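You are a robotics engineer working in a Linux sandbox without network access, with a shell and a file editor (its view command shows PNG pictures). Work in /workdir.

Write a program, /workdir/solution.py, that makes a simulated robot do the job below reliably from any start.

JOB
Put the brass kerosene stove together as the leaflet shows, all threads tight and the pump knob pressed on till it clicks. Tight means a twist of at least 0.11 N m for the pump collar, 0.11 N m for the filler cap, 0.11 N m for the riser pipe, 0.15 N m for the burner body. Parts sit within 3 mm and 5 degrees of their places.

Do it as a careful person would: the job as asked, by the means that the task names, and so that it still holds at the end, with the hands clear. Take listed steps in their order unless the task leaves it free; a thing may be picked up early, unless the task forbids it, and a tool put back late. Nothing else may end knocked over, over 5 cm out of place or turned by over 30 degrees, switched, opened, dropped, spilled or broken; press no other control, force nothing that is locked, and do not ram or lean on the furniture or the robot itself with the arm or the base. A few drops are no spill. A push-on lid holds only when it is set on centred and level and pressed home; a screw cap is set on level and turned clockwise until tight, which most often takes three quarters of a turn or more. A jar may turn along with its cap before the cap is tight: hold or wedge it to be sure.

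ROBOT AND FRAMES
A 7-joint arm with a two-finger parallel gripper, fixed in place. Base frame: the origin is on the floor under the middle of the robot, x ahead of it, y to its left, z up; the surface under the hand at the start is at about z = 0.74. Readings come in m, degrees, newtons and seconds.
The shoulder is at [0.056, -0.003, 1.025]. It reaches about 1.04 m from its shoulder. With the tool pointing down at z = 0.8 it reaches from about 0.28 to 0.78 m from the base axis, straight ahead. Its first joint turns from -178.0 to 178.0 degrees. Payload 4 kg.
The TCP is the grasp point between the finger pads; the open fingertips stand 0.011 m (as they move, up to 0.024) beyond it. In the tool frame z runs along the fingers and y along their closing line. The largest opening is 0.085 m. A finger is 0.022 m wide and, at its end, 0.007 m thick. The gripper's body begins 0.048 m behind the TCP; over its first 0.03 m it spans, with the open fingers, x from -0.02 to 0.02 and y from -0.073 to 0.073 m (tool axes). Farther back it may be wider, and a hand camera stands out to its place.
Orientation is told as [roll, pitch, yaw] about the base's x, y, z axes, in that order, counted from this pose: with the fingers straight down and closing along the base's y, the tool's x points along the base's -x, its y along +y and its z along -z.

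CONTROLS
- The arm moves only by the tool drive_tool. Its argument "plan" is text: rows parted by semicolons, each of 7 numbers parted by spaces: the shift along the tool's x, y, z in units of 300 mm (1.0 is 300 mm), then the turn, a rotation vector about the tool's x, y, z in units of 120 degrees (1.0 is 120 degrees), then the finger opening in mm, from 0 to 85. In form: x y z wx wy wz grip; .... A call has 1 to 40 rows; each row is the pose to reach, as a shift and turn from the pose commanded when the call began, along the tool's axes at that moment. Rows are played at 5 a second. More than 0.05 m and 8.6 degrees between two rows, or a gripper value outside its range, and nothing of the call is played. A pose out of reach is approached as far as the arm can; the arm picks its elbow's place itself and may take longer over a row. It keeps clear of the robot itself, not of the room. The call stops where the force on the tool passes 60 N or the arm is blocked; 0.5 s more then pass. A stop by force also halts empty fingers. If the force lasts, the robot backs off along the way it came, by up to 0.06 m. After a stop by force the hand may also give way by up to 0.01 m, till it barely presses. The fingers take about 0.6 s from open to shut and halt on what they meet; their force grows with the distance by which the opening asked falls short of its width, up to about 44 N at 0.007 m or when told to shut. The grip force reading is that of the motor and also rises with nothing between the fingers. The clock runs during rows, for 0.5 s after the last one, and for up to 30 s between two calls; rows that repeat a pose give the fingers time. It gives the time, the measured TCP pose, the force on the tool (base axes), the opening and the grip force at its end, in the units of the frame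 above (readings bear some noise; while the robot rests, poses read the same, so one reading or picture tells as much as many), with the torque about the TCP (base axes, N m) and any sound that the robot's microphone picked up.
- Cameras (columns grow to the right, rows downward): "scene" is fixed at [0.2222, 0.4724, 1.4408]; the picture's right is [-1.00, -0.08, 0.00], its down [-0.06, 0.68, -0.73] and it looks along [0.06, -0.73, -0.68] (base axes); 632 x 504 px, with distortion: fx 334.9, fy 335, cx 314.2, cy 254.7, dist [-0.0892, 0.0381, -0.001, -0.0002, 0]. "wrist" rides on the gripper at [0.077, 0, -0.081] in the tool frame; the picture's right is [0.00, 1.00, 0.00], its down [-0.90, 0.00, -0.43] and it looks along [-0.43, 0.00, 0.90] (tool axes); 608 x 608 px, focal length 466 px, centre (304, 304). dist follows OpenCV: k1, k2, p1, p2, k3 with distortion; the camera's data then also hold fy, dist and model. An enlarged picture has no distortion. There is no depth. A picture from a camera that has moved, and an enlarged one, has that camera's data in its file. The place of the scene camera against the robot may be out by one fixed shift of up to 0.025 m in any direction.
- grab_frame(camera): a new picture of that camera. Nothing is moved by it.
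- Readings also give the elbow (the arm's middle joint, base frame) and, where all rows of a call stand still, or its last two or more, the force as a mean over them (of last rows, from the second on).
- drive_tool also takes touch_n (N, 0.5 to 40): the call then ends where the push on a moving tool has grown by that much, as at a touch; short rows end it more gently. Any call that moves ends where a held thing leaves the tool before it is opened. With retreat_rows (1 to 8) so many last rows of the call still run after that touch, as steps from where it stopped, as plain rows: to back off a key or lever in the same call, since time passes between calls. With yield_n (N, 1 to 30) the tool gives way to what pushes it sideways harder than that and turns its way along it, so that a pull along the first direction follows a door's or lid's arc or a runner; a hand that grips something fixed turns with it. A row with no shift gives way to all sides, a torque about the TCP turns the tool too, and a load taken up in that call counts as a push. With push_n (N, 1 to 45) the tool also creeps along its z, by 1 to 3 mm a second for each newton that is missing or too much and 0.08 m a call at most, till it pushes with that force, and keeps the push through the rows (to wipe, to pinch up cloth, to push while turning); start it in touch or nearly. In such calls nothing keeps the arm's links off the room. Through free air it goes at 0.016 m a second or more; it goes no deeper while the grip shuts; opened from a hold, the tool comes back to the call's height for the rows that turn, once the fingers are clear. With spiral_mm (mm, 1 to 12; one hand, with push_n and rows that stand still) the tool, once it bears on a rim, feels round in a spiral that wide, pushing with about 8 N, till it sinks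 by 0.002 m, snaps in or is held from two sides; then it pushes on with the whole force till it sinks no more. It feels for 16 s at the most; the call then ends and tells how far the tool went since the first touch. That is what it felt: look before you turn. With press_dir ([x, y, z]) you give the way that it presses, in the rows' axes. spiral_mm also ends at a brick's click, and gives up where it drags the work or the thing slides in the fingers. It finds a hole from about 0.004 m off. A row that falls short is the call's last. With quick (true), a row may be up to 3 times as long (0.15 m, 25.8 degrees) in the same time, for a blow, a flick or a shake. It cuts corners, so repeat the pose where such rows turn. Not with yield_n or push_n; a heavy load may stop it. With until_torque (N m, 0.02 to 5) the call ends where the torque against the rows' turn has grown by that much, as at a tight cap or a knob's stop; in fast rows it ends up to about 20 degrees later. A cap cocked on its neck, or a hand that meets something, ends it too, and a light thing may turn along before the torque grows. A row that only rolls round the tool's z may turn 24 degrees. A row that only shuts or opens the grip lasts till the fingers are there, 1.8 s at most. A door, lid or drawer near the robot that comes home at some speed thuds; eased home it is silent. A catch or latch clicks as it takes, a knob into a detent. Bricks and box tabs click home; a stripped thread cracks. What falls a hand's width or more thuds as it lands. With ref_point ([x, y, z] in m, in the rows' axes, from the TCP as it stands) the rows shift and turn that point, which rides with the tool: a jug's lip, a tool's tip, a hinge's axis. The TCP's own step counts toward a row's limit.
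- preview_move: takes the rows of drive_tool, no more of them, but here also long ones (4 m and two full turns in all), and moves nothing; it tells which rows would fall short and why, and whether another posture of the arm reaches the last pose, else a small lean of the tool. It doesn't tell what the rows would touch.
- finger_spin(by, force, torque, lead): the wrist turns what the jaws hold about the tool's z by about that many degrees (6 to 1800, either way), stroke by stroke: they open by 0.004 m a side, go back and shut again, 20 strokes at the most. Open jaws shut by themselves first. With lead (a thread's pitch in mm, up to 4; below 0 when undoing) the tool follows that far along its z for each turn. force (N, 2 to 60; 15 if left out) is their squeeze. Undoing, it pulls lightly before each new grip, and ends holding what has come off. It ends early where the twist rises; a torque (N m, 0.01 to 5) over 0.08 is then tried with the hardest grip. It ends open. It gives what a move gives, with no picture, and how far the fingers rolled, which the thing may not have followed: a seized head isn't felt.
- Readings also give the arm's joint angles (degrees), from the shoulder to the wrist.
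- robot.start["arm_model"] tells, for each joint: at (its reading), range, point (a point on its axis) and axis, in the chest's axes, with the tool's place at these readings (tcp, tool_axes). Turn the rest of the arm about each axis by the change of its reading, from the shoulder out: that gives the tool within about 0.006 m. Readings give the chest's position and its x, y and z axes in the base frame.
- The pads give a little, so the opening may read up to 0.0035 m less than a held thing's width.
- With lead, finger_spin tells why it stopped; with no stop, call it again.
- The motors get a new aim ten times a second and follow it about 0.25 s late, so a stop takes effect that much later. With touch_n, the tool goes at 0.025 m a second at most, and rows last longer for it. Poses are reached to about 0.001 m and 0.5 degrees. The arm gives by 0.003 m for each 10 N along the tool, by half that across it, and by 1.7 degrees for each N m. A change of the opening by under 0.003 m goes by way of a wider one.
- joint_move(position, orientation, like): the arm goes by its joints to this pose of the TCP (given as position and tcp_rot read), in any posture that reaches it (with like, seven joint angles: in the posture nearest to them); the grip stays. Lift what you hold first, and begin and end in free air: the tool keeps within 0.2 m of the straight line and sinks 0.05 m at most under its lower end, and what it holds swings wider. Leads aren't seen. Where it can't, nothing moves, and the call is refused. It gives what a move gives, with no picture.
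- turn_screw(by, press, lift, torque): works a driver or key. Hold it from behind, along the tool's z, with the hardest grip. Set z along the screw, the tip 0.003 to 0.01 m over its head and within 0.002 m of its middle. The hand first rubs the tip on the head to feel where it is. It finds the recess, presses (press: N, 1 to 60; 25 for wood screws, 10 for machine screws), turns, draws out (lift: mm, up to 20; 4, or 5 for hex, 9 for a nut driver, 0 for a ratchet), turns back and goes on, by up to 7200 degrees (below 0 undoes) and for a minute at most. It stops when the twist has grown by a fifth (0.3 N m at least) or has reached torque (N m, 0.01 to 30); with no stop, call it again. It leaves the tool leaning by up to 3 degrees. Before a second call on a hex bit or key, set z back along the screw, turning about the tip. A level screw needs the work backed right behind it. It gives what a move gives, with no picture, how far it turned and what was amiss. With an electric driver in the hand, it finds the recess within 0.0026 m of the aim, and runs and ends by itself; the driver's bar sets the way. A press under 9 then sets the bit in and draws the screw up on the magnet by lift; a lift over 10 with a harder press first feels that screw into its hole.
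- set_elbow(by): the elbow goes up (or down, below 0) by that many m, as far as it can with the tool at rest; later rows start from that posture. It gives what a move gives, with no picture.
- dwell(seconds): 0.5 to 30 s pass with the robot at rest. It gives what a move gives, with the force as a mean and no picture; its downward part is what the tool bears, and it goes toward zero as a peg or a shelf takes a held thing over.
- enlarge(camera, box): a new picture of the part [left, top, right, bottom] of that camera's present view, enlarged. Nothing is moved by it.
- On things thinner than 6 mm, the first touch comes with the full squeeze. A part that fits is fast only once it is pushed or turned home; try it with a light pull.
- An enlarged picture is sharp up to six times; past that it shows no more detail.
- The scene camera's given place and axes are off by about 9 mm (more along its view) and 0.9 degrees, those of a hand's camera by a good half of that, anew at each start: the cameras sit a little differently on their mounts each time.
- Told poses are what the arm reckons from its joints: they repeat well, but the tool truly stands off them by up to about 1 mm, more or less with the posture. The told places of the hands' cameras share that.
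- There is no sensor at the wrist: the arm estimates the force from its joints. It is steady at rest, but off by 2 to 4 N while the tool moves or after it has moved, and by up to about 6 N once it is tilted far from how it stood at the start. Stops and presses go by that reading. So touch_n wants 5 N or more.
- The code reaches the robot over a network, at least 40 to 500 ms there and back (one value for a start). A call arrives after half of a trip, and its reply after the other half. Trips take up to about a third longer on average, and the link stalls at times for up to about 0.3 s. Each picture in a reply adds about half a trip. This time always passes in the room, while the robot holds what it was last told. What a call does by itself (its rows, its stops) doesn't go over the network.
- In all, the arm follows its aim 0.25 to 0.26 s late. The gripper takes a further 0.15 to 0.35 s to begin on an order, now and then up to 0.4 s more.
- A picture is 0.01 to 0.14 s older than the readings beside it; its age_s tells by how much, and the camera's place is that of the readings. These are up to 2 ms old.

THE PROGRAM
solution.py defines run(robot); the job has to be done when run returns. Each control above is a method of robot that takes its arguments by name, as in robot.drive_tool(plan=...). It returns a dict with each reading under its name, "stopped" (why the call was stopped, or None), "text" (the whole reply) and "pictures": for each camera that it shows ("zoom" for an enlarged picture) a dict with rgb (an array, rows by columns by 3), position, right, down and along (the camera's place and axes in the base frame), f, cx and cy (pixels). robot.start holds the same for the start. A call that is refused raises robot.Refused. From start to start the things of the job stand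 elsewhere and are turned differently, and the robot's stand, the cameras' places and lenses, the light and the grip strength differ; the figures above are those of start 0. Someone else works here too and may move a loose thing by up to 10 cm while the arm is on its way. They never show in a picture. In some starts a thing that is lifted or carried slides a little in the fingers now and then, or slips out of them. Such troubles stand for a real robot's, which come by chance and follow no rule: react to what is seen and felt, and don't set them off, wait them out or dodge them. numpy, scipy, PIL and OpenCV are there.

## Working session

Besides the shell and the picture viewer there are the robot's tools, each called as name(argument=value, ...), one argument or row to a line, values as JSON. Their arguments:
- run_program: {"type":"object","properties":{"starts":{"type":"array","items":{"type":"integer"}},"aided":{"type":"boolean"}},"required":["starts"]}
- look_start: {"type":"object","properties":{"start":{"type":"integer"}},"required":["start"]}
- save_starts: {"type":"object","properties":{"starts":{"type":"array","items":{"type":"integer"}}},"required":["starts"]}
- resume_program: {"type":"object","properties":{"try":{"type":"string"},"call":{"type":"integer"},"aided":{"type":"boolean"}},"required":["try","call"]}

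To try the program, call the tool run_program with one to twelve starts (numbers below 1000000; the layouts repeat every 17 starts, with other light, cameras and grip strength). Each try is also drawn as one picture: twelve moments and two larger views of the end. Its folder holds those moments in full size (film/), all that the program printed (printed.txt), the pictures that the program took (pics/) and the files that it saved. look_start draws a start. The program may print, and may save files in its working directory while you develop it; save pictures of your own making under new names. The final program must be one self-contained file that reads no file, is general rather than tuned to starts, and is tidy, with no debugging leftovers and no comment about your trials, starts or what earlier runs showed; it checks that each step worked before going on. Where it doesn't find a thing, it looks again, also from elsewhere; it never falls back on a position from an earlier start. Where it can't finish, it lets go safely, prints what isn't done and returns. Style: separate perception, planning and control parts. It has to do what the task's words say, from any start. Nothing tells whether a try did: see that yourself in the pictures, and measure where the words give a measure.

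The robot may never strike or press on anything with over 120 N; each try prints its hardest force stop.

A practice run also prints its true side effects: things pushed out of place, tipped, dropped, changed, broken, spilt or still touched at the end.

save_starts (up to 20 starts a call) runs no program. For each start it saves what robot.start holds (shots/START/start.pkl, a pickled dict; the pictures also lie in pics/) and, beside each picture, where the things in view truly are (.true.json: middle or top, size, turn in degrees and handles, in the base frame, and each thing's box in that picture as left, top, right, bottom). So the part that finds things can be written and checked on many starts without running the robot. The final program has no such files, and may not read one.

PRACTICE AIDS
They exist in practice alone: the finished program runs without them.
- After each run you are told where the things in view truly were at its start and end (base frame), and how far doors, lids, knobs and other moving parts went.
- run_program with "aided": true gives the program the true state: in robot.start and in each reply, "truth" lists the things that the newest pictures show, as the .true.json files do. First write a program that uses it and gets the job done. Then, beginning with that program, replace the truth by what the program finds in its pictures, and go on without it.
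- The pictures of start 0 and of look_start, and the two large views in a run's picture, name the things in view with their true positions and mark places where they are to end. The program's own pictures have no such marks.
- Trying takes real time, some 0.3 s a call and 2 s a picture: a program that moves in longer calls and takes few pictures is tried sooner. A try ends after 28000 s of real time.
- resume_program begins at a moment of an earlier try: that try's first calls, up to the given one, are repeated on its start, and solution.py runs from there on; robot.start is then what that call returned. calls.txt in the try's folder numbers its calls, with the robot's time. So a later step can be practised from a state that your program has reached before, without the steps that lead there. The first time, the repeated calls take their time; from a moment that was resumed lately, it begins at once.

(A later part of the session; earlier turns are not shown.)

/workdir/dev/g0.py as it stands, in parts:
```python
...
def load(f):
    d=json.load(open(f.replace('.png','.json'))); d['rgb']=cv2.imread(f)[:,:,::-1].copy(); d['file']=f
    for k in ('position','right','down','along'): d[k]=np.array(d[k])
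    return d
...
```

```bash
cd /workdir && python3 - <<'E'
import pickle,numpy as np
for s in range(17):
    d=pickle.load(open(f'shots/{s}/start.pkl','rb')); print(s,d['position'],d['joint angles'],d['elbow'])
for r in ('014_start170','014_start173','013_start9'):
    print(r)
    for s in pickle.load(open(f'runs/{r}/shots.pkl','rb')):
        print(s['tag'],s['p'],round(np.degrees(np.arctan2(s['p'][1],s['p'][0]-.06))),s['q'])
E
```

```text
0 [0.2159, -0.406, 1.0845] [-54.0, 17.1, 21.4, 79.8, -6.2, 84.2, -104.8] [0.129, -0.1052, 1.4258]
1 [0.4739, 0.0108, 1.0482] [130.0, -43.4, 84.8, 90.3, 43.3, 93.3, 136.0] [0.2509, -0.2109, 1.3349]
2 [0.4666, -0.035, 1.0321] [123.6, -47.9, 80.4, 93.6, 47.3, 94.6, 137.3] [0.2401, -0.2511, 1.3109]
3 [0.2207, -0.4032, 1.0249] [-67.2, 18.4, 1.8, 88.2, -0.6, 73.5, -111.0] [0.107, -0.1241, 1.4239]
4 [0.263, 0.3395, 1.0356] [56.5, 13.1, -3.1, 93.5, 0.7, 73.4, 120.3] [0.1168, 0.076, 1.4351]
5 [0.2396, 0.4332, 1.008] [67.1, 23.6, -0.2, 83.6, 0.1, 72.8, 112.6] [0.1299, 0.153, 1.4099]
6 [0.3462, 0.3022, 1.0461] [45.8, 15.3, -0.7, 88.5, 0.1, 76.2, 133.5] [0.1407, 0.076, 1.4309]
7 [0.4546, 0.0677, 1.0836] [-33.9, 22.9, -64.2, 84.2, 20.4, 85.6, 150.1] [0.186, -0.096, 1.415]
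8 [0.4101, -0.127, 1.0874] [9.5, 8.8, 35.3, 90.6, -5.1, 82.2, -153.8] [0.1279, 0.0051, 1.44]
9 [0.4598, -0.0044, 1.1088] [126.9, -40.2, 79.8, 83.2, 40.5, 101.7, 139.6] [0.2289, -0.2071, 1.3499]
10 [0.4299, 0.163, 1.0333] [-3.7, 17.9, -36.8, 91.5, 11.0, 74.4, 145.3] [0.1849, -0.015, 1.426]
11 [0.2922, -0.3548, 1.0313] [-56.7, 16.8, 0.5, 89.2, -0.1, 74.0, -122.9] [0.1233, -0.1048, 1.4282]
12 [0.2216, -0.3041, 1.1027] [-60.8, 4.2, 1.7, 91.7, -0.2, 84.1, -117.6] [0.0711, -0.0301, 1.444]
13 [0.5371, -0.0834, 1.0247] [15.0, 28.1, 40.9, 79.2, -18.3, 79.4, -154.1] [0.2571, 0.0449, 1.3939]
14 [0.265, 0.3762, 1.0204] [60.9, 17.8, -0.4, 89.9, 0.1, 72.3, 118.6] [0.127, 0.1099, 1.4249]
15 [0.4281, 0.1664, 1.0738] [0.3, 15.6, -31.9, 85.7, 8.2, 81.1, 147.5] [0.1699, -0.0061, 1.4312]
16 [0.4795, 0.1997, 1.0294] [0.2, 27.3, -40.1, 80.6, 17.6, 78.3, 139.3] [0.25, -0.0059, 1.4]
014_start170
s [ 0.2399 -0.3119  1.1499] -60 [-63.1, -11.5, -2.2, 102.7, -0.7, 63.9, 1.1]
s [ 0.3947 -0.1343  1.1506] -22 [-64.9, -13.3, -31.0, 101.7, -12.4, 65.6, 13.9]
s [0.4066 0.0994 1.1503] 16 [-80.8, -32.5, -48.5, 101.7, -42.7, 83.3, 47.8]
s [0.2708 0.2905 1.1502] 54 [-55.8, -41.1, -45.0, 101.7, -51.4, 95.4, 59.0]
s [0.1082 0.341  1.1499] 82 [-46.2, -53.7, -33.3, 103.7, -59.7, 117.5, 75.4]
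s [0.1116 0.5777 1.1511] 85 [-51.4, -50.8, -66.8, 81.6, -78.5, 91.3, 48.3]
s [0.3764 0.4865 1.1502] 57 [-78.4, -48.4, -70.0, 82.2, -76.2, 87.9, 48.8]
s [0.5653 0.2823 1.1497] 29 [-104.5, -46.5, -72.0, 82.9, -73.3, 84.4, 47.5]
s [0.64   0.0094 1.1516] 1 [-132.5, -44.6, -74.6, 82.2, -71.0, 82.3, 47.3]
s [ 0.5766 -0.2626  1.1496] -27 [-159.7, -43.4, -76.4, 82.3, -68.8, 80.3, 46.0]
s [ 0.4453 -0.4114  1.1503] -47 [-175.5, -33.2, -86.3, 85.1, -56.3, 69.1, 42.1]
014_start173
s [ 0.2399 -0.3121  1.1503] -60 [-62.6, -11.5, -1.7, 102.6, -0.8, 64.0, 1.4]
s [ 0.3939 -0.1335  1.1496] -22 [-47.5, -12.3, -18.9, 102.7, -7.0, 63.9, 7.7]
s [0.4057 0.0993 1.1512] 16 [-20.8, -12.8, -26.4, 101.8, -11.0, 65.3, 12.2]
s [0.2702 0.2906 1.1501] 54 [-6.7, -17.1, -40.7, 102.1, -20.5, 67.6, 23.0]
s [0.0474 0.3589 1.1495] 92 [15.6, -21.9, -47.2, 101.8, -28.6, 71.7, 32.0]
s [0.1104 0.5788 1.1488] 85 [51.8, 17.6, -45.6, 82.4, 21.0, 51.2, -15.2]
s [0.3764 0.486  1.1509] 57 [30.2, 15.4, -35.3, 82.4, 14.5, 50.4, -10.5]
s [0.5663 0.2813 1.151 ] 29 [10.9, 13.6, -23.6, 83.1, 9.7, 49.4, -7.0]
s [0.6389 0.0093 1.1508] 1 [-7.6, 12.7, -10.9, 83.2, 4.4, 49.4, -3.4]
s [ 0.5766 -0.2624  1.1505] -27 [-28.4, 12.2, -1.6, 83.8, 0.2, 48.8, -0.1]
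s [ 0.3935 -0.4746  1.1502] -55 [-46.3, 12.3, 11.6, 83.6, -4.9, 49.6, 3.8]
013_start9
riser pipe pre [ 0.3176 -0.1916  0.8671] -37 [-36.7, 17.9, 0.1, 124.4, 0.1, 37.8, 6.7]
riser pipe set [ 0.3178 -0.1916  0.8592] -37 [-36.7, 18.9, 0.1, 125.0, 0.0, 36.2, 6.8]
riser pipe done [ 0.3169 -0.1917  0.9193] -37 [-36.6, 11.6, 0.4, 119.8, -0.1, 48.5, 7.0]
pump rod pre [ 0.3437 -0.1411  0.9591] -26 [-17.5, 7.5, 10.0, 116.1, -1.1, 56.8, -2.2]
pump rod set [ 0.3443 -0.1406  0.9023] -26 [-18.1, 13.2, 9.8, 122.1, -2.7, 45.3, -0.6]
pump rod done [ 0.3432 -0.1407  0.9624] -26 [-17.4, 6.9, 10.1, 116.1, -1.2, 57.1, -2.1]
pump collar pre [ 0.3432 -0.1407  0.9306] -26 [-41.4, 10.6, -16.7, 119.1, 3.6, 50.4, -7.0]
pump collar set [ 0.3445 -0.1412  0.9135] -26 [-40.8, 12.5, -16.3, 120.9, 4.3, 46.7, -7.8]
pump collar done [ 0.3438 -0.1406  0.9738] -26 [-41.4, 6.9, -16.1, 113.9, 1.9, 59.3, -5.4]
burner body pre [ 0.3199 -0.1924  0.9252] -37 [-49.0, 12.1, -14.2, 118.4, 3.6, 49.9, 2.7]
burner body set [ 0.3194 -0.1922  0.921 ] -37 [-48.8, 12.5, -14.1, 118.8, 3.8, 49.2, 2.6]
burner body done [ 0.3178 -0.1916  0.9746] -37 [-49.2, 7.1, -13.7, 113.3, 1.9, 59.4, 4.7]
wind shield [ 0.3194 -0.192   0.9718] -37 [-22.8, 14.1, 16.0, 106.1, -2.3, 70.1, 9.2]
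wind shield done [ 0.3191 -0.1918  0.9624] -37 [-22.9, 14.8, 15.9, 107.3, -2.5, 68.3, 9.4]
pump knob pre [ 0.3443 -0.1413  0.9374] -26 [-36.5, 9.8, -11.3, 118.2, 2.4, 52.0, 86.9]
pump knob set [ 0.3445 -0.1403  0.9362] -26 [-36.5, 9.9, -11.3, 118.5, 2.3, 51.6, 86.9]
pump knob done [ 0.3434 -0.1396  0.9802] -26 [-36.5, 6.3, -11.1, 113.1, 1.4, 61.0, 87.8]
stove leg pre [ 0.4117 -0.1869  0.9721] -28 [-26.0, 16.5, 3.0, 101.2, -1.1, 62.3, 32.4]
stove leg set [ 0.4121 -0.187   0.9317] -28 [-26.1, 19.6, 2.9, 105.4, -1.4, 55.1, 32.7]
stove leg done [ 0.4112 -0.187   0.992 ] -28 [-25.9, 15.3, 3.1, 98.9, -1.0, 65.8, 32.4]
stove leg pre [ 0.2652 -0.1136  0.9723] -29 [-24.8, -5.1, 3.9, 126.1, 0.6, 58.6, -29.0]
stove leg set [ 0.2661 -0.1134  0.9309] -29 [-24.7, -0.7, 4.0, 131.4, 0.5, 49.0, -28.9]
stove leg done [ 0.2656 -0.1137  0.9914] -29 [-24.4, -6.6, 3.9, 123.4, 0.9, 62.8, -29.5]
stove leg pre [ 0.2758 -0.2757  0.9723] -52 [-17.4, 12.0, 41.9, 110.4, -9.2, 61.0, 126.1]
stove leg set [ 0.2754 -0.2764  0.9313] -52 [-20.1, 16.0, 40.2, 114.7, -12.7, 53.7, 129.7]
stove leg done [ 0.2752 -0.276   0.9916] -52 [-17.8, 10.4, 40.8, 108.0, -7.5, 64.4, 124.4]
legs [ 0.3176 -0.1919  1.0997] -37 [-2.4, 0.4, 34.9, 96.3, 0.0, 83.4, -52.7]
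legs [ 0.3172 -0.1922  1.1003] -37 [-4.1, 0.3, 33.6, 96.4, -0.3, 83.3, 37.7]
legs [ 0.318  -0.1927  1.1006] -37 [-5.8, 0.8, 32.2, 95.8, -0.6, 83.8, 128.1]
ring [ 0.5555 -0.473   0.9101] -44 [-39.1, 61.9, 20.5, 29.5, -17.9, 90.1, 4.3]
ring [ 0.555  -0.4731  0.9101] -44 [-40.2, 61.4, 15.5, 30.1, -13.4, 89.2, 92.7]
ring [ 0.5169 -0.4346  0.901 ] -44 [-26.2, 39.8, 29.5, 84.8, -29.1, 42.1, 20.3]
```

```bash
mkdir -p /workdir/src && cd /workdir && cat > src/00_head.py <<'E'
"""Puts the brass kerosene stove together in the leaflet's order, guided by the wrist camera.

Lengths are in mm, angles in degrees, and poses are 4 x 4 matrices in the robot's base frame.
The parts of the file: geometry, models, perception, planning, control, and the job itself.
"""
import itertools
import math
from dataclasses import dataclass, field

import cv2
import numpy as np
from scipy.spatial.transform import Rotation

# ---------------------------------------------------------------------------- geometry

X, Y, Z = np.eye(3)


def frame(origin=(0, 0, 0), turn=(0, 0, 0)):
    """The pose at `origin`, turned by the rotation vector `turn`."""
    pose = np.eye(4)
    pose[:3, :3] = cv2.Rodrigues(np.radians(np.asarray(turn, float)))[0]
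    pose[:3, 3] = origin
    return pose


def apply(pose, points):
    return np.asarray(points, float) @ pose[:3, :3].T + pose[:3, 3]


def inverse(pose):
    return np.linalg.inv(pose)


def origin(pose):
    return pose[:3, 3].copy()


def turn_of(pose):
    return Rotation.from_matrix(pose[:3, :3]).as_rotvec(degrees=True)


def shifted(pose, by):
    return frame(by) @ pose


def at_height(pose, z):
    return shifted(pose, (z - pose[2, 3]) * Z)


def length(vectors):
    return np.linalg.norm(vectors, axis=-1)


def unit(vectors):
    return vectors / np.maximum(length(vectors), 1e-12)[..., None]


def polar(radius, angle, z=0.0):
    return np.array([radius * math.cos(math.radians(angle)), radius * math.sin(math.radians(angle)), z])


def bearing(vector):
    return math.degrees(math.atan2(vector[1], vector[0]))


def angle_between(a, b):
    return math.degrees(math.acos(np.clip(unit(a) @ unit(b), -1, 1)))


def wrap(angle):
    return (angle + 180) % 360 - 180


def hand_pose(tcp, heading, lean=0.0):
    """A tool pose: fingers down, the camera toward `heading`, the fingertips swung that way by `lean`."""
    return frame(tcp, heading * Z) @ frame(turn=-lean * Y) @ frame(turn=180 * X)


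def heading_of(tool):
    return bearing(np.cross(Z, tool[:3, 1]))

E
cat > dev/e8.py <<'E'
import pickle
SH=np.array([60.,0,1025]); LA,LB,LC=421,314,310
def ik(T):
    w=apply(T,-LC*Z)-SH; d=length(w)
    j1=bearing(w); j4=180-math.degrees(math.acos((LA**2+LB**2-d*d)/(2*LA*LB)))
    j2=angle_between(w,Z)-math.degrees(math.acos((LA**2+d*d-LB**2)/(2*LA*d)))
    M=inverse(frame(turn=j1*Z)@frame(turn=(j2+j4)*Y))@T@frame(turn=180*Z)
    a,b,c=Rotation.from_matrix(M[:3,:3]).as_euler('ZYZ',degrees=True)
    if abs(a)>90: a,b,c=a+180,-b,c+180
    return np.array([j1,j2,0,j4,wrap(-a),b,wrap(-c)])
def fk(q):
    T=frame(SH)
    for (a,b),L in zip(((q[0],q[1]),(-q[2],q[3]),(-q[4],q[5])),(LA,LB,LC)): T=T@frame(turn=a*Z)@frame(turn=b*Y)@frame(L*Z)
    return T@frame(turn=(180-q[6])*Z)
R0=np.diag([-1.,1,-1])
def run(robot):
    S=[robot.start]; shots=[]
    def pose():
        T=frame(np.array(S[0]['position'])*1000); T[:3,:3]=Rotation.from_euler('xyz',S[0]['tcp_rot'],degrees=True).as_matrix()@R0; return T
    def jm(T,q):
        try:
            S[0]=robot.joint_move(position=(origin(T)/1000).tolist(),orientation=Rotation.from_matrix(T[:3,:3]@R0).as_euler('xyz',degrees=True).tolist(),like=q.tolist())
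            e=np.array(S[0]['joint angles'])-q
            if np.abs(e).max()>6 or S[0]['stopped']: print(np.round(q),np.round(e),S[0]['stopped'])
        except robot.Refused as e: print('refused',np.round(q),e)
    def go(T):
        q0=np.array(S[0]['joint angles']); q1=ik(T); n=math.ceil(np.abs(q1-q0)[:6].max()/45)
        lo=min(fk(q0+(q1-q0)*f)[2,3] for f in np.linspace(0,1,20))
        if n>1: print('hops',n,'low',round(lo),'far',round(max(length(fk(q0+(q1-q0)*f)[:2,3]) for f in np.linspace(0,1,20))))
        for i in range(1,n): q=q0+(q1-q0)*i/n; jm(fk(q),q)
        jm(T,q1)
    dz=1150-pose()[2,3]
    S[0]=robot.drive_tool(plan=';'.join(f'0 0 {-dz/300*i/4} 0 0 0 85' for i in range(1,5)))
    for az,r,lean in [(a,380,25) for a in (-60,-22,16,54,92)]+[(a,580,35) for a in (85,57,29,1,-27,-55)]:
        go(hand_pose(SH+polar(r,az,125),az,lean))
        g=robot.grab_frame(camera='wrist')
        shots.append(dict(pic=g['pictures']['wrist'],tool=pose(),w=S[0]['grip_width'],truth=g.get('truth')))
    pickle.dump(shots,open('survey.pkl','wb'))
E
cat src/00_head.py dev/e8.py > solution.py
```

```text
(no output)
```

run_program(
  starts=[170,171,172,173,174,175,176,177,178],
  aided=true,
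)

```text
start 170: the program ran to its end; ended at 35 s after 25 calls; force stops 0; side effects: none; picture: runs/015_start170/film.png
truly, at the start (base frame, m): stove tank middle [0.318, -0.063, 0.803], turned 176.0 degrees; pump rod middle [0.429, 0.131, 0.79], turned -89.0 degrees; spirit cup middle [0.375, -0.29, 0.747], turned 86.0 degrees; burner thimble middle [0.28, -0.415, 0.748], turned -143.0 degrees; flame cap middle [0.527, 0.177, 0.752], turned 168.0 degrees; wind shield middle [0.285, 0.165, 0.765], turned -163.0 degrees; stove leg middle [0.428, 0.176, 0.835], turned -89.0 degrees; stove leg middle [0.427, 0.221, 0.835], turned -89.0 degrees; stove leg middle [0.426, 0.266, 0.835], turned -89.0 degrees; pan ring middle [0.611, -0.411, 0.75], turned 50.0 degrees; filler cap middle [0.306, -0.208, 0.75], turned 53.0 degrees; riser pipe middle [0.429, 0.086, 0.809], turned -89.0 degrees; pump collar middle [0.393, -0.212, 0.748], turned 27.0 degrees; burner body middle [0.547, -0.168, 0.761], turned -3.0 degrees; pump knob middle [0.421, -0.457, 0.753], turned 16.0 degrees; peg block middle [0.428, 0.176, 0.764], turned 91.0 degrees
truly, at the end (base frame, m): stove tank middle [0.318, -0.063, 0.803], turned 176.0 degrees; pump rod middle [0.429, 0.131, 0.79], turned -89.0 degrees; spirit cup middle [0.375, -0.29, 0.747], turned 86.0 degrees; burner thimble middle [0.28, -0.415, 0.748], turned -143.0 degrees; flame cap middle [0.527, 0.177, 0.752], turned 168.0 degrees; wind shield middle [0.285, 0.165, 0.765], turned -163.0 degrees; stove leg middle [0.428, 0.176, 0.835], turned -89.0 degrees; stove leg middle [0.427, 0.221, 0.835], turned -89.0 degrees; stove leg middle [0.426, 0.266, 0.835], turned -89.0 degrees; pan ring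 middle [0.611, -0.411, 0.75], turned 50.0 degrees; filler cap middle [0.306, -0.208, 0.75], turned 53.0 degrees; riser pipe middle [0.429, 0.086, 0.809], turned -89.0 degrees; pump collar middle [0.393, -0.212, 0.748], turned 27.0 degrees; burner body middle [0.547, -0.168, 0.761], turned -3.0 degrees; pump knob middle [0.421, -0.457, 0.753], turned 16.0 degrees; idli plate middle [0.32, -0.652, 0.754], turned -90.0 degrees
hops 3 low 1100 far 434

start 171: the program ran to its end; ended at 31 s after 25 calls; force stops 0; side effects: none; picture: runs/015_start171/film.png
truly, at the start (base frame, m): stove tank middle [0.505, 0.186, 0.803], turned -49.0 degrees; pump rod middle [0.422, 0.379, 0.79], turned -18.0 degrees; spirit cup middle [0.698, 0.139, 0.747], turned -117.0 degrees; burner thimble middle [0.677, 0.042, 0.748], turned 29.0 degrees; flame cap middle [0.364, 0.239, 0.752], turned 64.0 degrees; wind shield middle [0.205, 0.38, 0.765], turned 41.0 degrees; stove leg middle [0.38, 0.393, 0.835], turned -18.0 degrees; stove leg middle [0.337, 0.407, 0.835], turned -18.0 degrees; stove leg middle [0.294, 0.421, 0.835], turned -18.0 degrees; pan ring middle [0.909, 0.088, 0.75], turned 12.0 degrees; filler cap middle [0.543, -0.016, 0.75], turned 78.0 degrees; riser pipe middle [0.465, 0.366, 0.809], turned -18.0 degrees; pump collar middle [0.585, -0.077, 0.748], turned 69.0 degrees; burner body middle [0.721, -0.017, 0.761], turned -19.0 degrees; pump knob middle [0.373, 0.101, 0.753], turned -139.0 degrees; peg block middle [0.38, 0.393, 0.764], turned 162.0 degrees
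truly, at the end (base frame, m): stove tank middle [0.505, 0.186, 0.803], turned -49.0 degrees; pump rod middle [0.422, 0.379, 0.79], turned -18.0 degrees; spirit cup middle [0.698, 0.139, 0.747], turned -117.0 degrees; burner thimble middle [0.677, 0.042, 0.748], turned 29.0 degrees; flame cap middle [0.364, 0.239, 0.752], turned 64.0 degrees; wind shield middle [0.205, 0.38, 0.765], turned 41.0 degrees; stove leg middle [0.38, 0.393, 0.835], turned -18.0 degrees; stove leg middle [0.337, 0.407, 0.835], turned -18.0 degrees; stove leg middle [0.294, 0.421, 0.835], turned -18.0 degrees; pan ring middle [0.909, 0.088, 0.75], turned 12.0 degrees; filler cap middle [0.543, -0.016, 0.75], turned 78.0 degrees; riser pipe middle [0.465, 0.366, 0.809], turned -18.0 degrees; pump collar middle [0.585, -0.077, 0.748], turned 69.0 degrees; burner body middle [0.721, -0.017, 0.761], turned -19.0 degrees; pump knob middle [0.373, 0.101, 0.753], turned -139.0 degrees
hops 3 low 1150 far 486
[-20.   0.  -1.  89.   0.  74.  39.] [12. -0. 12.  0. -0.  0.  1.] None
refused [-60.  -9.   0. 101.   0.  63.   0.] it found no way there; nothing moved

start 172: the program ran to its end; ended at 35 s after 25 calls; force stops 0; side effects: none; picture: runs/015_start172/film.png
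truly, at the start (base frame, m): stove tank middle [0.564, 0.142, 0.803], turned 99.0 degrees; pump rod middle [0.443, 0.35, 0.79], turned -39.0 degrees; flame cap middle [0.34, 0.212, 0.752], turned 168.0 degrees; wind shield middle [0.415, 0.53, 0.765], turned -35.0 degrees; stove leg middle [0.408, 0.378, 0.835], turned -39.0 degrees; stove leg middle [0.373, 0.406, 0.835], turned -39.0 degrees; stove leg middle [0.338, 0.434, 0.835], turned -39.0 degrees; pan ring middle [0.882, 0.023, 0.75], turned -59.0 degrees; riser pipe middle [0.478, 0.321, 0.809], turned -39.0 degrees; pump collar middle [0.39, 0.26, 0.748], turned 92.0 degrees; burner body middle [0.799, 0.176, 0.761], turned -48.0 degrees; peg block middle [0.408, 0.378, 0.764], turned 141.0 degrees
truly, at the end (base frame, m): stove tank middle [0.564, 0.142, 0.803], turned 99.0 degrees; pan ring middle [0.882, 0.023, 0.75], turned -59.0 degrees
hops 3 low 1150 far 466
[-26.  -1.  -1.  91.   0.  74.  45.] [17. -0. 17.  0.  1.  0. -0.] None
refused [-60.  -9.   0. 101.   0.  63.   0.] it found no way there; nothing moved

start 173: the program ran to its end; ended at 38 s after 23 calls; force stops 0; side effects: none; picture: runs/015_start173/film.png
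truly, at the start (base frame, m): stove tank middle [0.504, -0.101, 0.803], turned 39.0 degrees; pump rod middle [0.475, 0.141, 0.79], turned -96.0 degrees; spirit cup middle [0.419, -0.284, 0.747], turned -80.0 degrees; burner thimble middle [0.316, -0.185, 0.748], turned 3.0 degrees; flame cap middle [0.556, 0.185, 0.752], turned 128.0 degrees; wind shield middle [0.38, 0.273, 0.765], turned -85.0 degrees; stove leg middle [0.479, 0.185, 0.835], turned -96.0 degrees; stove leg middle [0.484, 0.23, 0.835], turned -96.0 degrees; stove leg middle [0.489, 0.275, 0.835], turned -96.0 degrees; pan ring middle [0.644, -0.427, 0.75], turned 163.0 degrees; filler cap middle [0.34, -0.333, 0.75], turned 55.0 degrees; riser pipe middle [0.47, 0.096, 0.809], turned -96.0 degrees; pump collar middle [0.42, -0.371, 0.748], turned 126.0 degrees; burner body middle [0.346, -0.435, 0.761], turned 173.0 degrees; pump knob middle [0.28, -0.034, 0.753], turned -12.0 degrees
truly, at the end (base frame, m): stove tank middle [0.504, -0.101, 0.803], turned 39.0 degrees; pump rod middle [0.475, 0.141, 0.79], turned -96.0 degrees; spirit cup middle [0.419, -0.284, 0.747], turned -80.0 degrees; burner thimble middle [0.316, -0.185, 0.748], turned 3.0 degrees; flame cap middle [0.556, 0.185, 0.752], turned 128.0 degrees; wind shield middle [0.38, 0.273, 0.765], turned -85.0 degrees; stove leg middle [0.479, 0.185, 0.835], turned -96.0 degrees; stove leg middle [0.484, 0.23, 0.835], turned -96.0 degrees; stove leg middle [0.489, 0.275, 0.835], turned -96.0 degrees; pan ring middle [0.644, -0.427, 0.75], turned 163.0 degrees; filler cap middle [0.34, -0.333, 0.75], turned 55.0 degrees; riser pipe middle [0.47, 0.096, 0.809], turned -96.0 degrees; pump collar middle [0.42, -0.371, 0.748], turned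 126.0 degrees; burner body middle [0.346, -0.435, 0.761], turned 173.0 degrees; pump knob middle [0.28, -0.034, 0.753], turned -12.0 degrees; idli plate middle [0.37, -0.652, 0.754], turned -90.0 degrees

start 174: the program ran to its end; ended at 34 s after 24 calls; force stops 0; side effects: none; picture: runs/015_start174/film.png
truly, at the start (base frame, m): stove tank middle [0.558, 0.236, 0.803], turned 141.0 degrees; pump rod middle [0.424, 0.383, 0.79], turned -57.0 degrees; spirit cup middle [0.531, 0.041, 0.747], turned -28.0 degrees; burner thimble middle [0.892, 0.043, 0.748], turned 52.0 degrees; flame cap middle [0.228, 0.472, 0.752], turned 152.0 degrees; wind shield middle [0.291, 0.329, 0.765], turned 73.0 degrees; stove leg middle [0.399, 0.421, 0.835], turned -57.0 degrees; stove leg middle [0.375, 0.459, 0.835], turned -57.0 degrees; stove leg middle [0.35, 0.496, 0.835], turned -57.0 degrees; pan ring middle [0.802, 0.161, 0.75], turned 132.0 degrees; filler cap middle [0.633, 0.397, 0.75], turned -102.0 degrees; riser pipe middle [0.449, 0.346, 0.809], turned -57.0 degrees; pump collar middle [0.709, -0.064, 0.748], turned 126.0 degrees; burner body middle [0.644, -0.001, 0.761], turned 111.0 degrees; pump knob middle [0.607, 0.082, 0.753], turned -133.0 degrees
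truly, at the end (base frame, m): stove tank middle [0.558, 0.236, 0.803], turned 141.0 degrees; spirit cup middle [0.531, 0.041, 0.747], turned -28.0 degrees; flame cap middle [0.228, 0.472, 0.752], turned 152.0 degrees; wind shield middle [0.291, 0.329, 0.765], turned 73.0 degrees; stove leg middle [0.399, 0.421, 0.835], turned -57.0 degrees; stove leg middle [0.375, 0.459, 0.835], turned -57.0 degrees; stove leg middle [0.35, 0.496, 0.835], turned -57.0 degrees; filler cap middle [0.633, 0.397, 0.75], turned -102.0 degrees; riser pipe middle [0.449, 0.346, 0.809], turned -57.0 degrees
hops 2 low 1133 far 470

start 175: the program ran to its end; ended at 34 s after 24 calls; force stops 0; side effects: none; picture: runs/015_start175/film.png
truly, at the start (base frame, m): stove tank middle [0.476, 0.278, 0.803], turned -45.0 degrees; pump rod middle [0.356, 0.455, 0.79], turned -39.0 degrees; spirit cup middle [0.498, 0.478, 0.747], turned 156.0 degrees; burner thimble middle [0.574, 0.153, 0.748], turned -63.0 degrees; flame cap middle [0.4, 0.567, 0.752], turned 126.0 degrees; wind shield middle [0.242, 0.428, 0.765], turned -175.0 degrees; stove leg middle [0.321, 0.483, 0.835], turned -39.0 degrees; stove leg middle [0.286, 0.512, 0.835], turned -39.0 degrees; stove leg middle [0.252, 0.541, 0.835], turned -39.0 degrees; pan ring middle [0.867, 0.206, 0.75], turned -45.0 degrees; filler cap middle [0.441, 0.129, 0.75], turned 166.0 degrees; riser pipe middle [0.391, 0.426, 0.809], turned -39.0 degrees; pump collar middle [0.324, 0.348, 0.748], turned 129.0 degrees; burner body middle [0.642, 0.362, 0.761], turned -122.0 degrees; pump knob middle [0.642, 0.017, 0.753], turned -40.0 degrees
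truly, at the end (base frame, m): stove tank middle [0.476, 0.278, 0.803], turned -45.0 degrees; pump rod middle [0.356, 0.455, 0.79], turned -39.0 degrees; spirit cup middle [0.498, 0.478, 0.747], turned 156.0 degrees; burner thimble middle [0.574, 0.153, 0.748], turned -63.0 degrees; flame cap middle [0.4, 0.567, 0.752], turned 126.0 degrees; wind shield middle [0.242, 0.428, 0.765], turned -175.0 degrees; stove leg middle [0.321, 0.483, 0.835], turned -39.0 degrees; stove leg middle [0.286, 0.512, 0.835], turned -39.0 degrees; stove leg middle [0.252, 0.541, 0.835], turned -39.0 degrees; pan ring middle [0.867, 0.206, 0.75], turned -45.0 degrees; filler cap middle [0.441, 0.129, 0.75], turned 166.0 degrees; riser pipe middle [0.391, 0.426, 0.809], turned -39.0 degrees; pump collar middle [0.324, 0.348, 0.748], turned 129.0 degrees; burner body middle [0.642, 0.362, 0.761], turned -122.0 degrees; pump knob middle [0.642, 0.017, 0.753], turned -40.0 degrees
hops 2 low 1109 far 446
refused [-60.  -9.   0. 101.   0.  63.   0.] it found no way there; nothing moved

start 176: the program ran to its end; ended at 34 s after 25 calls; force stops 0; side effects: none; picture: runs/015_start176/film.png
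truly, at the start (base frame, m): stove tank middle [0.324, 0.336, 0.803], turned -42.0 degrees; pump rod middle [0.186, 0.528, 0.79], turned -18.0 degrees; spirit cup middle [0.493, 0.389, 0.747], turned 142.0 degrees; burner thimble middle [0.433, 0.103, 0.748], turned 38.0 degrees; flame cap middle [0.073, 0.409, 0.752], turned -48.0 degrees; wind shield middle [0.355, 0.571, 0.765], turned -159.0 degrees; stove leg middle [0.144, 0.542, 0.835], turned -18.0 degrees; stove leg middle [0.101, 0.556, 0.835], turned -18.0 degrees; stove leg middle [0.058, 0.57, 0.835], turned -18.0 degrees; pan ring middle [0.759, 0.335, 0.75], turned -160.0 degrees; filler cap middle [0.474, 0.265, 0.75], turned -167.0 degrees; riser pipe middle [0.229, 0.513, 0.809], turned -18.0 degrees; pump collar middle [0.489, 0.095, 0.748], turned -50.0 degrees; burner body middle [0.602, 0.112, 0.761], turned -122.0 degrees; pump knob middle [0.365, 0.127, 0.753], turned 62.0 degrees; peg block middle [0.143, 0.542, 0.764], turned 162.0 degrees
truly, at the end (base frame, m): stove tank middle [0.324, 0.336, 0.803], turned -42.0 degrees; burner thimble middle [0.433, 0.103, 0.748], turned 38.0 degrees; pan ring middle [0.759, 0.335, 0.75], turned -160.0 degrees; filler cap middle [0.474, 0.265, 0.75], turned -167.0 degrees; pump collar middle [0.489, 0.095, 0.748], turned -50.0 degrees; pump knob middle [0.365, 0.127, 0.753], turned 62.0 degrees
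hops 3 low 1149 far 475
[-16.  -0.  -0.  89.   0.  74.  36.] [12. -0. 12.  0. -0.  0.  0.] None

start 177: the program ran to its end; ended at 43 s after 23 calls; force stops 0; side effects: none; picture: runs/015_start177/film.png
truly, at the start (base frame, m): stove tank middle [0.469, -0.203, 0.803], turned -87.0 degrees; pump rod middle [0.565, 0.0, 0.79], turned -82.0 degrees; spirit cup middle [0.352, -0.384, 0.747], turned 119.0 degrees; burner thimble middle [0.418, -0.635, 0.748], turned -51.0 degrees; flame cap middle [0.402, 0.028, 0.752], turned -86.0 degrees; wind shield middle [0.305, -0.155, 0.765], turned -105.0 degrees; stove leg middle [0.559, 0.044, 0.835], turned -82.0 degrees; stove leg middle [0.552, 0.089, 0.835], turned -82.0 degrees; stove leg middle [0.546, 0.134, 0.835], turned -82.0 degrees; pan ring middle [0.575, -0.518, 0.75], turned -89.0 degrees; filler cap middle [0.326, -0.477, 0.75], turned 133.0 degrees; riser pipe middle [0.571, -0.045, 0.809], turned -82.0 degrees; pump collar middle [0.605, -0.261, 0.748], turned 151.0 degrees; burner body middle [0.488, -0.383, 0.761], turned -160.0 degrees; pump knob middle [0.249, -0.363, 0.753], turned 36.0 degrees
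truly, at the end (base frame, m): stove tank middle [0.469, -0.203, 0.803], turned -87.0 degrees; pump rod middle [0.565, 0.0, 0.79], turned -82.0 degrees; spirit cup middle [0.352, -0.384, 0.747], turned 119.0 degrees; burner thimble middle [0.418, -0.635, 0.748], turned -51.0 degrees; flame cap middle [0.402, 0.028, 0.752], turned -86.0 degrees; wind shield middle [0.305, -0.155, 0.765], turned -105.0 degrees; stove leg middle [0.559, 0.044, 0.835], turned -82.0 degrees; stove leg middle [0.552, 0.089, 0.835], turned -82.0 degrees; stove leg middle [0.546, 0.134, 0.835], turned -82.0 degrees; pan ring middle [0.575, -0.518, 0.75], turned -89.0 degrees; filler cap middle [0.326, -0.477, 0.75], turned 133.0 degrees; riser pipe middle [0.571, -0.045, 0.809], turned -82.0 degrees; pump collar middle [0.605, -0.261, 0.748], turned 151.0 degrees; burner body middle [0.488, -0.383, 0.761], turned -160.0 degrees; pump knob middle [0.249, -0.363, 0.753], turned 36.0 degrees

start 178: the program ran to its end; ended at 36 s after 23 calls; force stops 0; side effects: none; picture: runs/015_start178/film.png
truly, at the start (base frame, m): stove tank middle [0.344, -0.245, 0.803], turned -145.0 degrees; pump rod middle [0.396, -0.025, 0.79], turned -76.0 degrees; spirit cup middle [0.389, -0.611, 0.747], turned 52.0 degrees; burner thimble middle [0.329, -0.531, 0.748], turned -7.0 degrees; flame cap middle [0.597, -0.069, 0.752], turned -118.0 degrees; wind shield middle [0.506, -0.061, 0.765], turned -7.0 degrees; stove leg middle [0.385, 0.019, 0.835], turned -76.0 degrees; stove leg middle [0.374, 0.063, 0.835], turned -76.0 degrees; stove leg middle [0.363, 0.106, 0.835], turned -76.0 degrees; pan ring middle [0.684, -0.555, 0.75], turned 146.0 degrees; filler cap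 middle [0.581, -0.382, 0.75], turned 109.0 degrees; riser pipe middle [0.407, -0.068, 0.809], turned -76.0 degrees; pump collar middle [0.378, -0.464, 0.748], turned 137.0 degrees; burner body middle [0.562, -0.303, 0.761], turned -173.0 degrees; pump knob middle [0.449, -0.489, 0.753], turned 156.0 degrees; peg block middle [0.385, 0.019, 0.764], turned 104.0 degrees
truly, at the end (base frame, m): stove tank middle [0.344, -0.245, 0.803], turned -145.0 degrees; pump rod middle [0.396, -0.025, 0.79], turned -76.0 degrees; spirit cup middle [0.389, -0.611, 0.747], turned 52.0 degrees; burner thimble middle [0.329, -0.531, 0.748], turned -7.0 degrees; flame cap middle [0.597, -0.069, 0.752], turned -118.0 degrees; wind shield middle [0.506, -0.061, 0.765], turned -7.0 degrees; stove leg middle [0.385, 0.019, 0.835], turned -76.0 degrees; stove leg middle [0.374, 0.063, 0.835], turned -76.0 degrees; stove leg middle [0.363, 0.106, 0.835], turned -76.0 degrees; pan ring middle [0.684, -0.555, 0.75], turned 146.0 degrees; filler cap middle [0.581, -0.382, 0.75], turned 109.0 degrees; riser pipe middle [0.407, -0.068, 0.809], turned -76.0 degrees; pump collar middle [0.378, -0.464, 0.748], turned 137.0 degrees; burner body middle [0.562, -0.303, 0.761], turned -173.0 degrees; pump knob middle [0.449, -0.489, 0.753], turned 156.0 degrees
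```

```bash
cd /workdir && python3 - <<'E'
s=open('dev/e8.py').read()
s=s.replace("except robot.Refused as e: print('refused',np.round(q),e)","""except robot.Refused as e:
            print('refused',S[0]['joint angles'],np.round(q),k)
            if k==0: jm(T,q,1)
            if k==1:
                m=(np.array(S[0]['joint angles'])+q)/2; jm(fk(m),m,3); jm(T,q,2)""").replace("def jm(T,q):","def jm(T,q,k=0):")
open('dev/e8.py','w').write(s)
E
cat src/00_head.py dev/e8.py > solution.py
```

```text
(no output)
```

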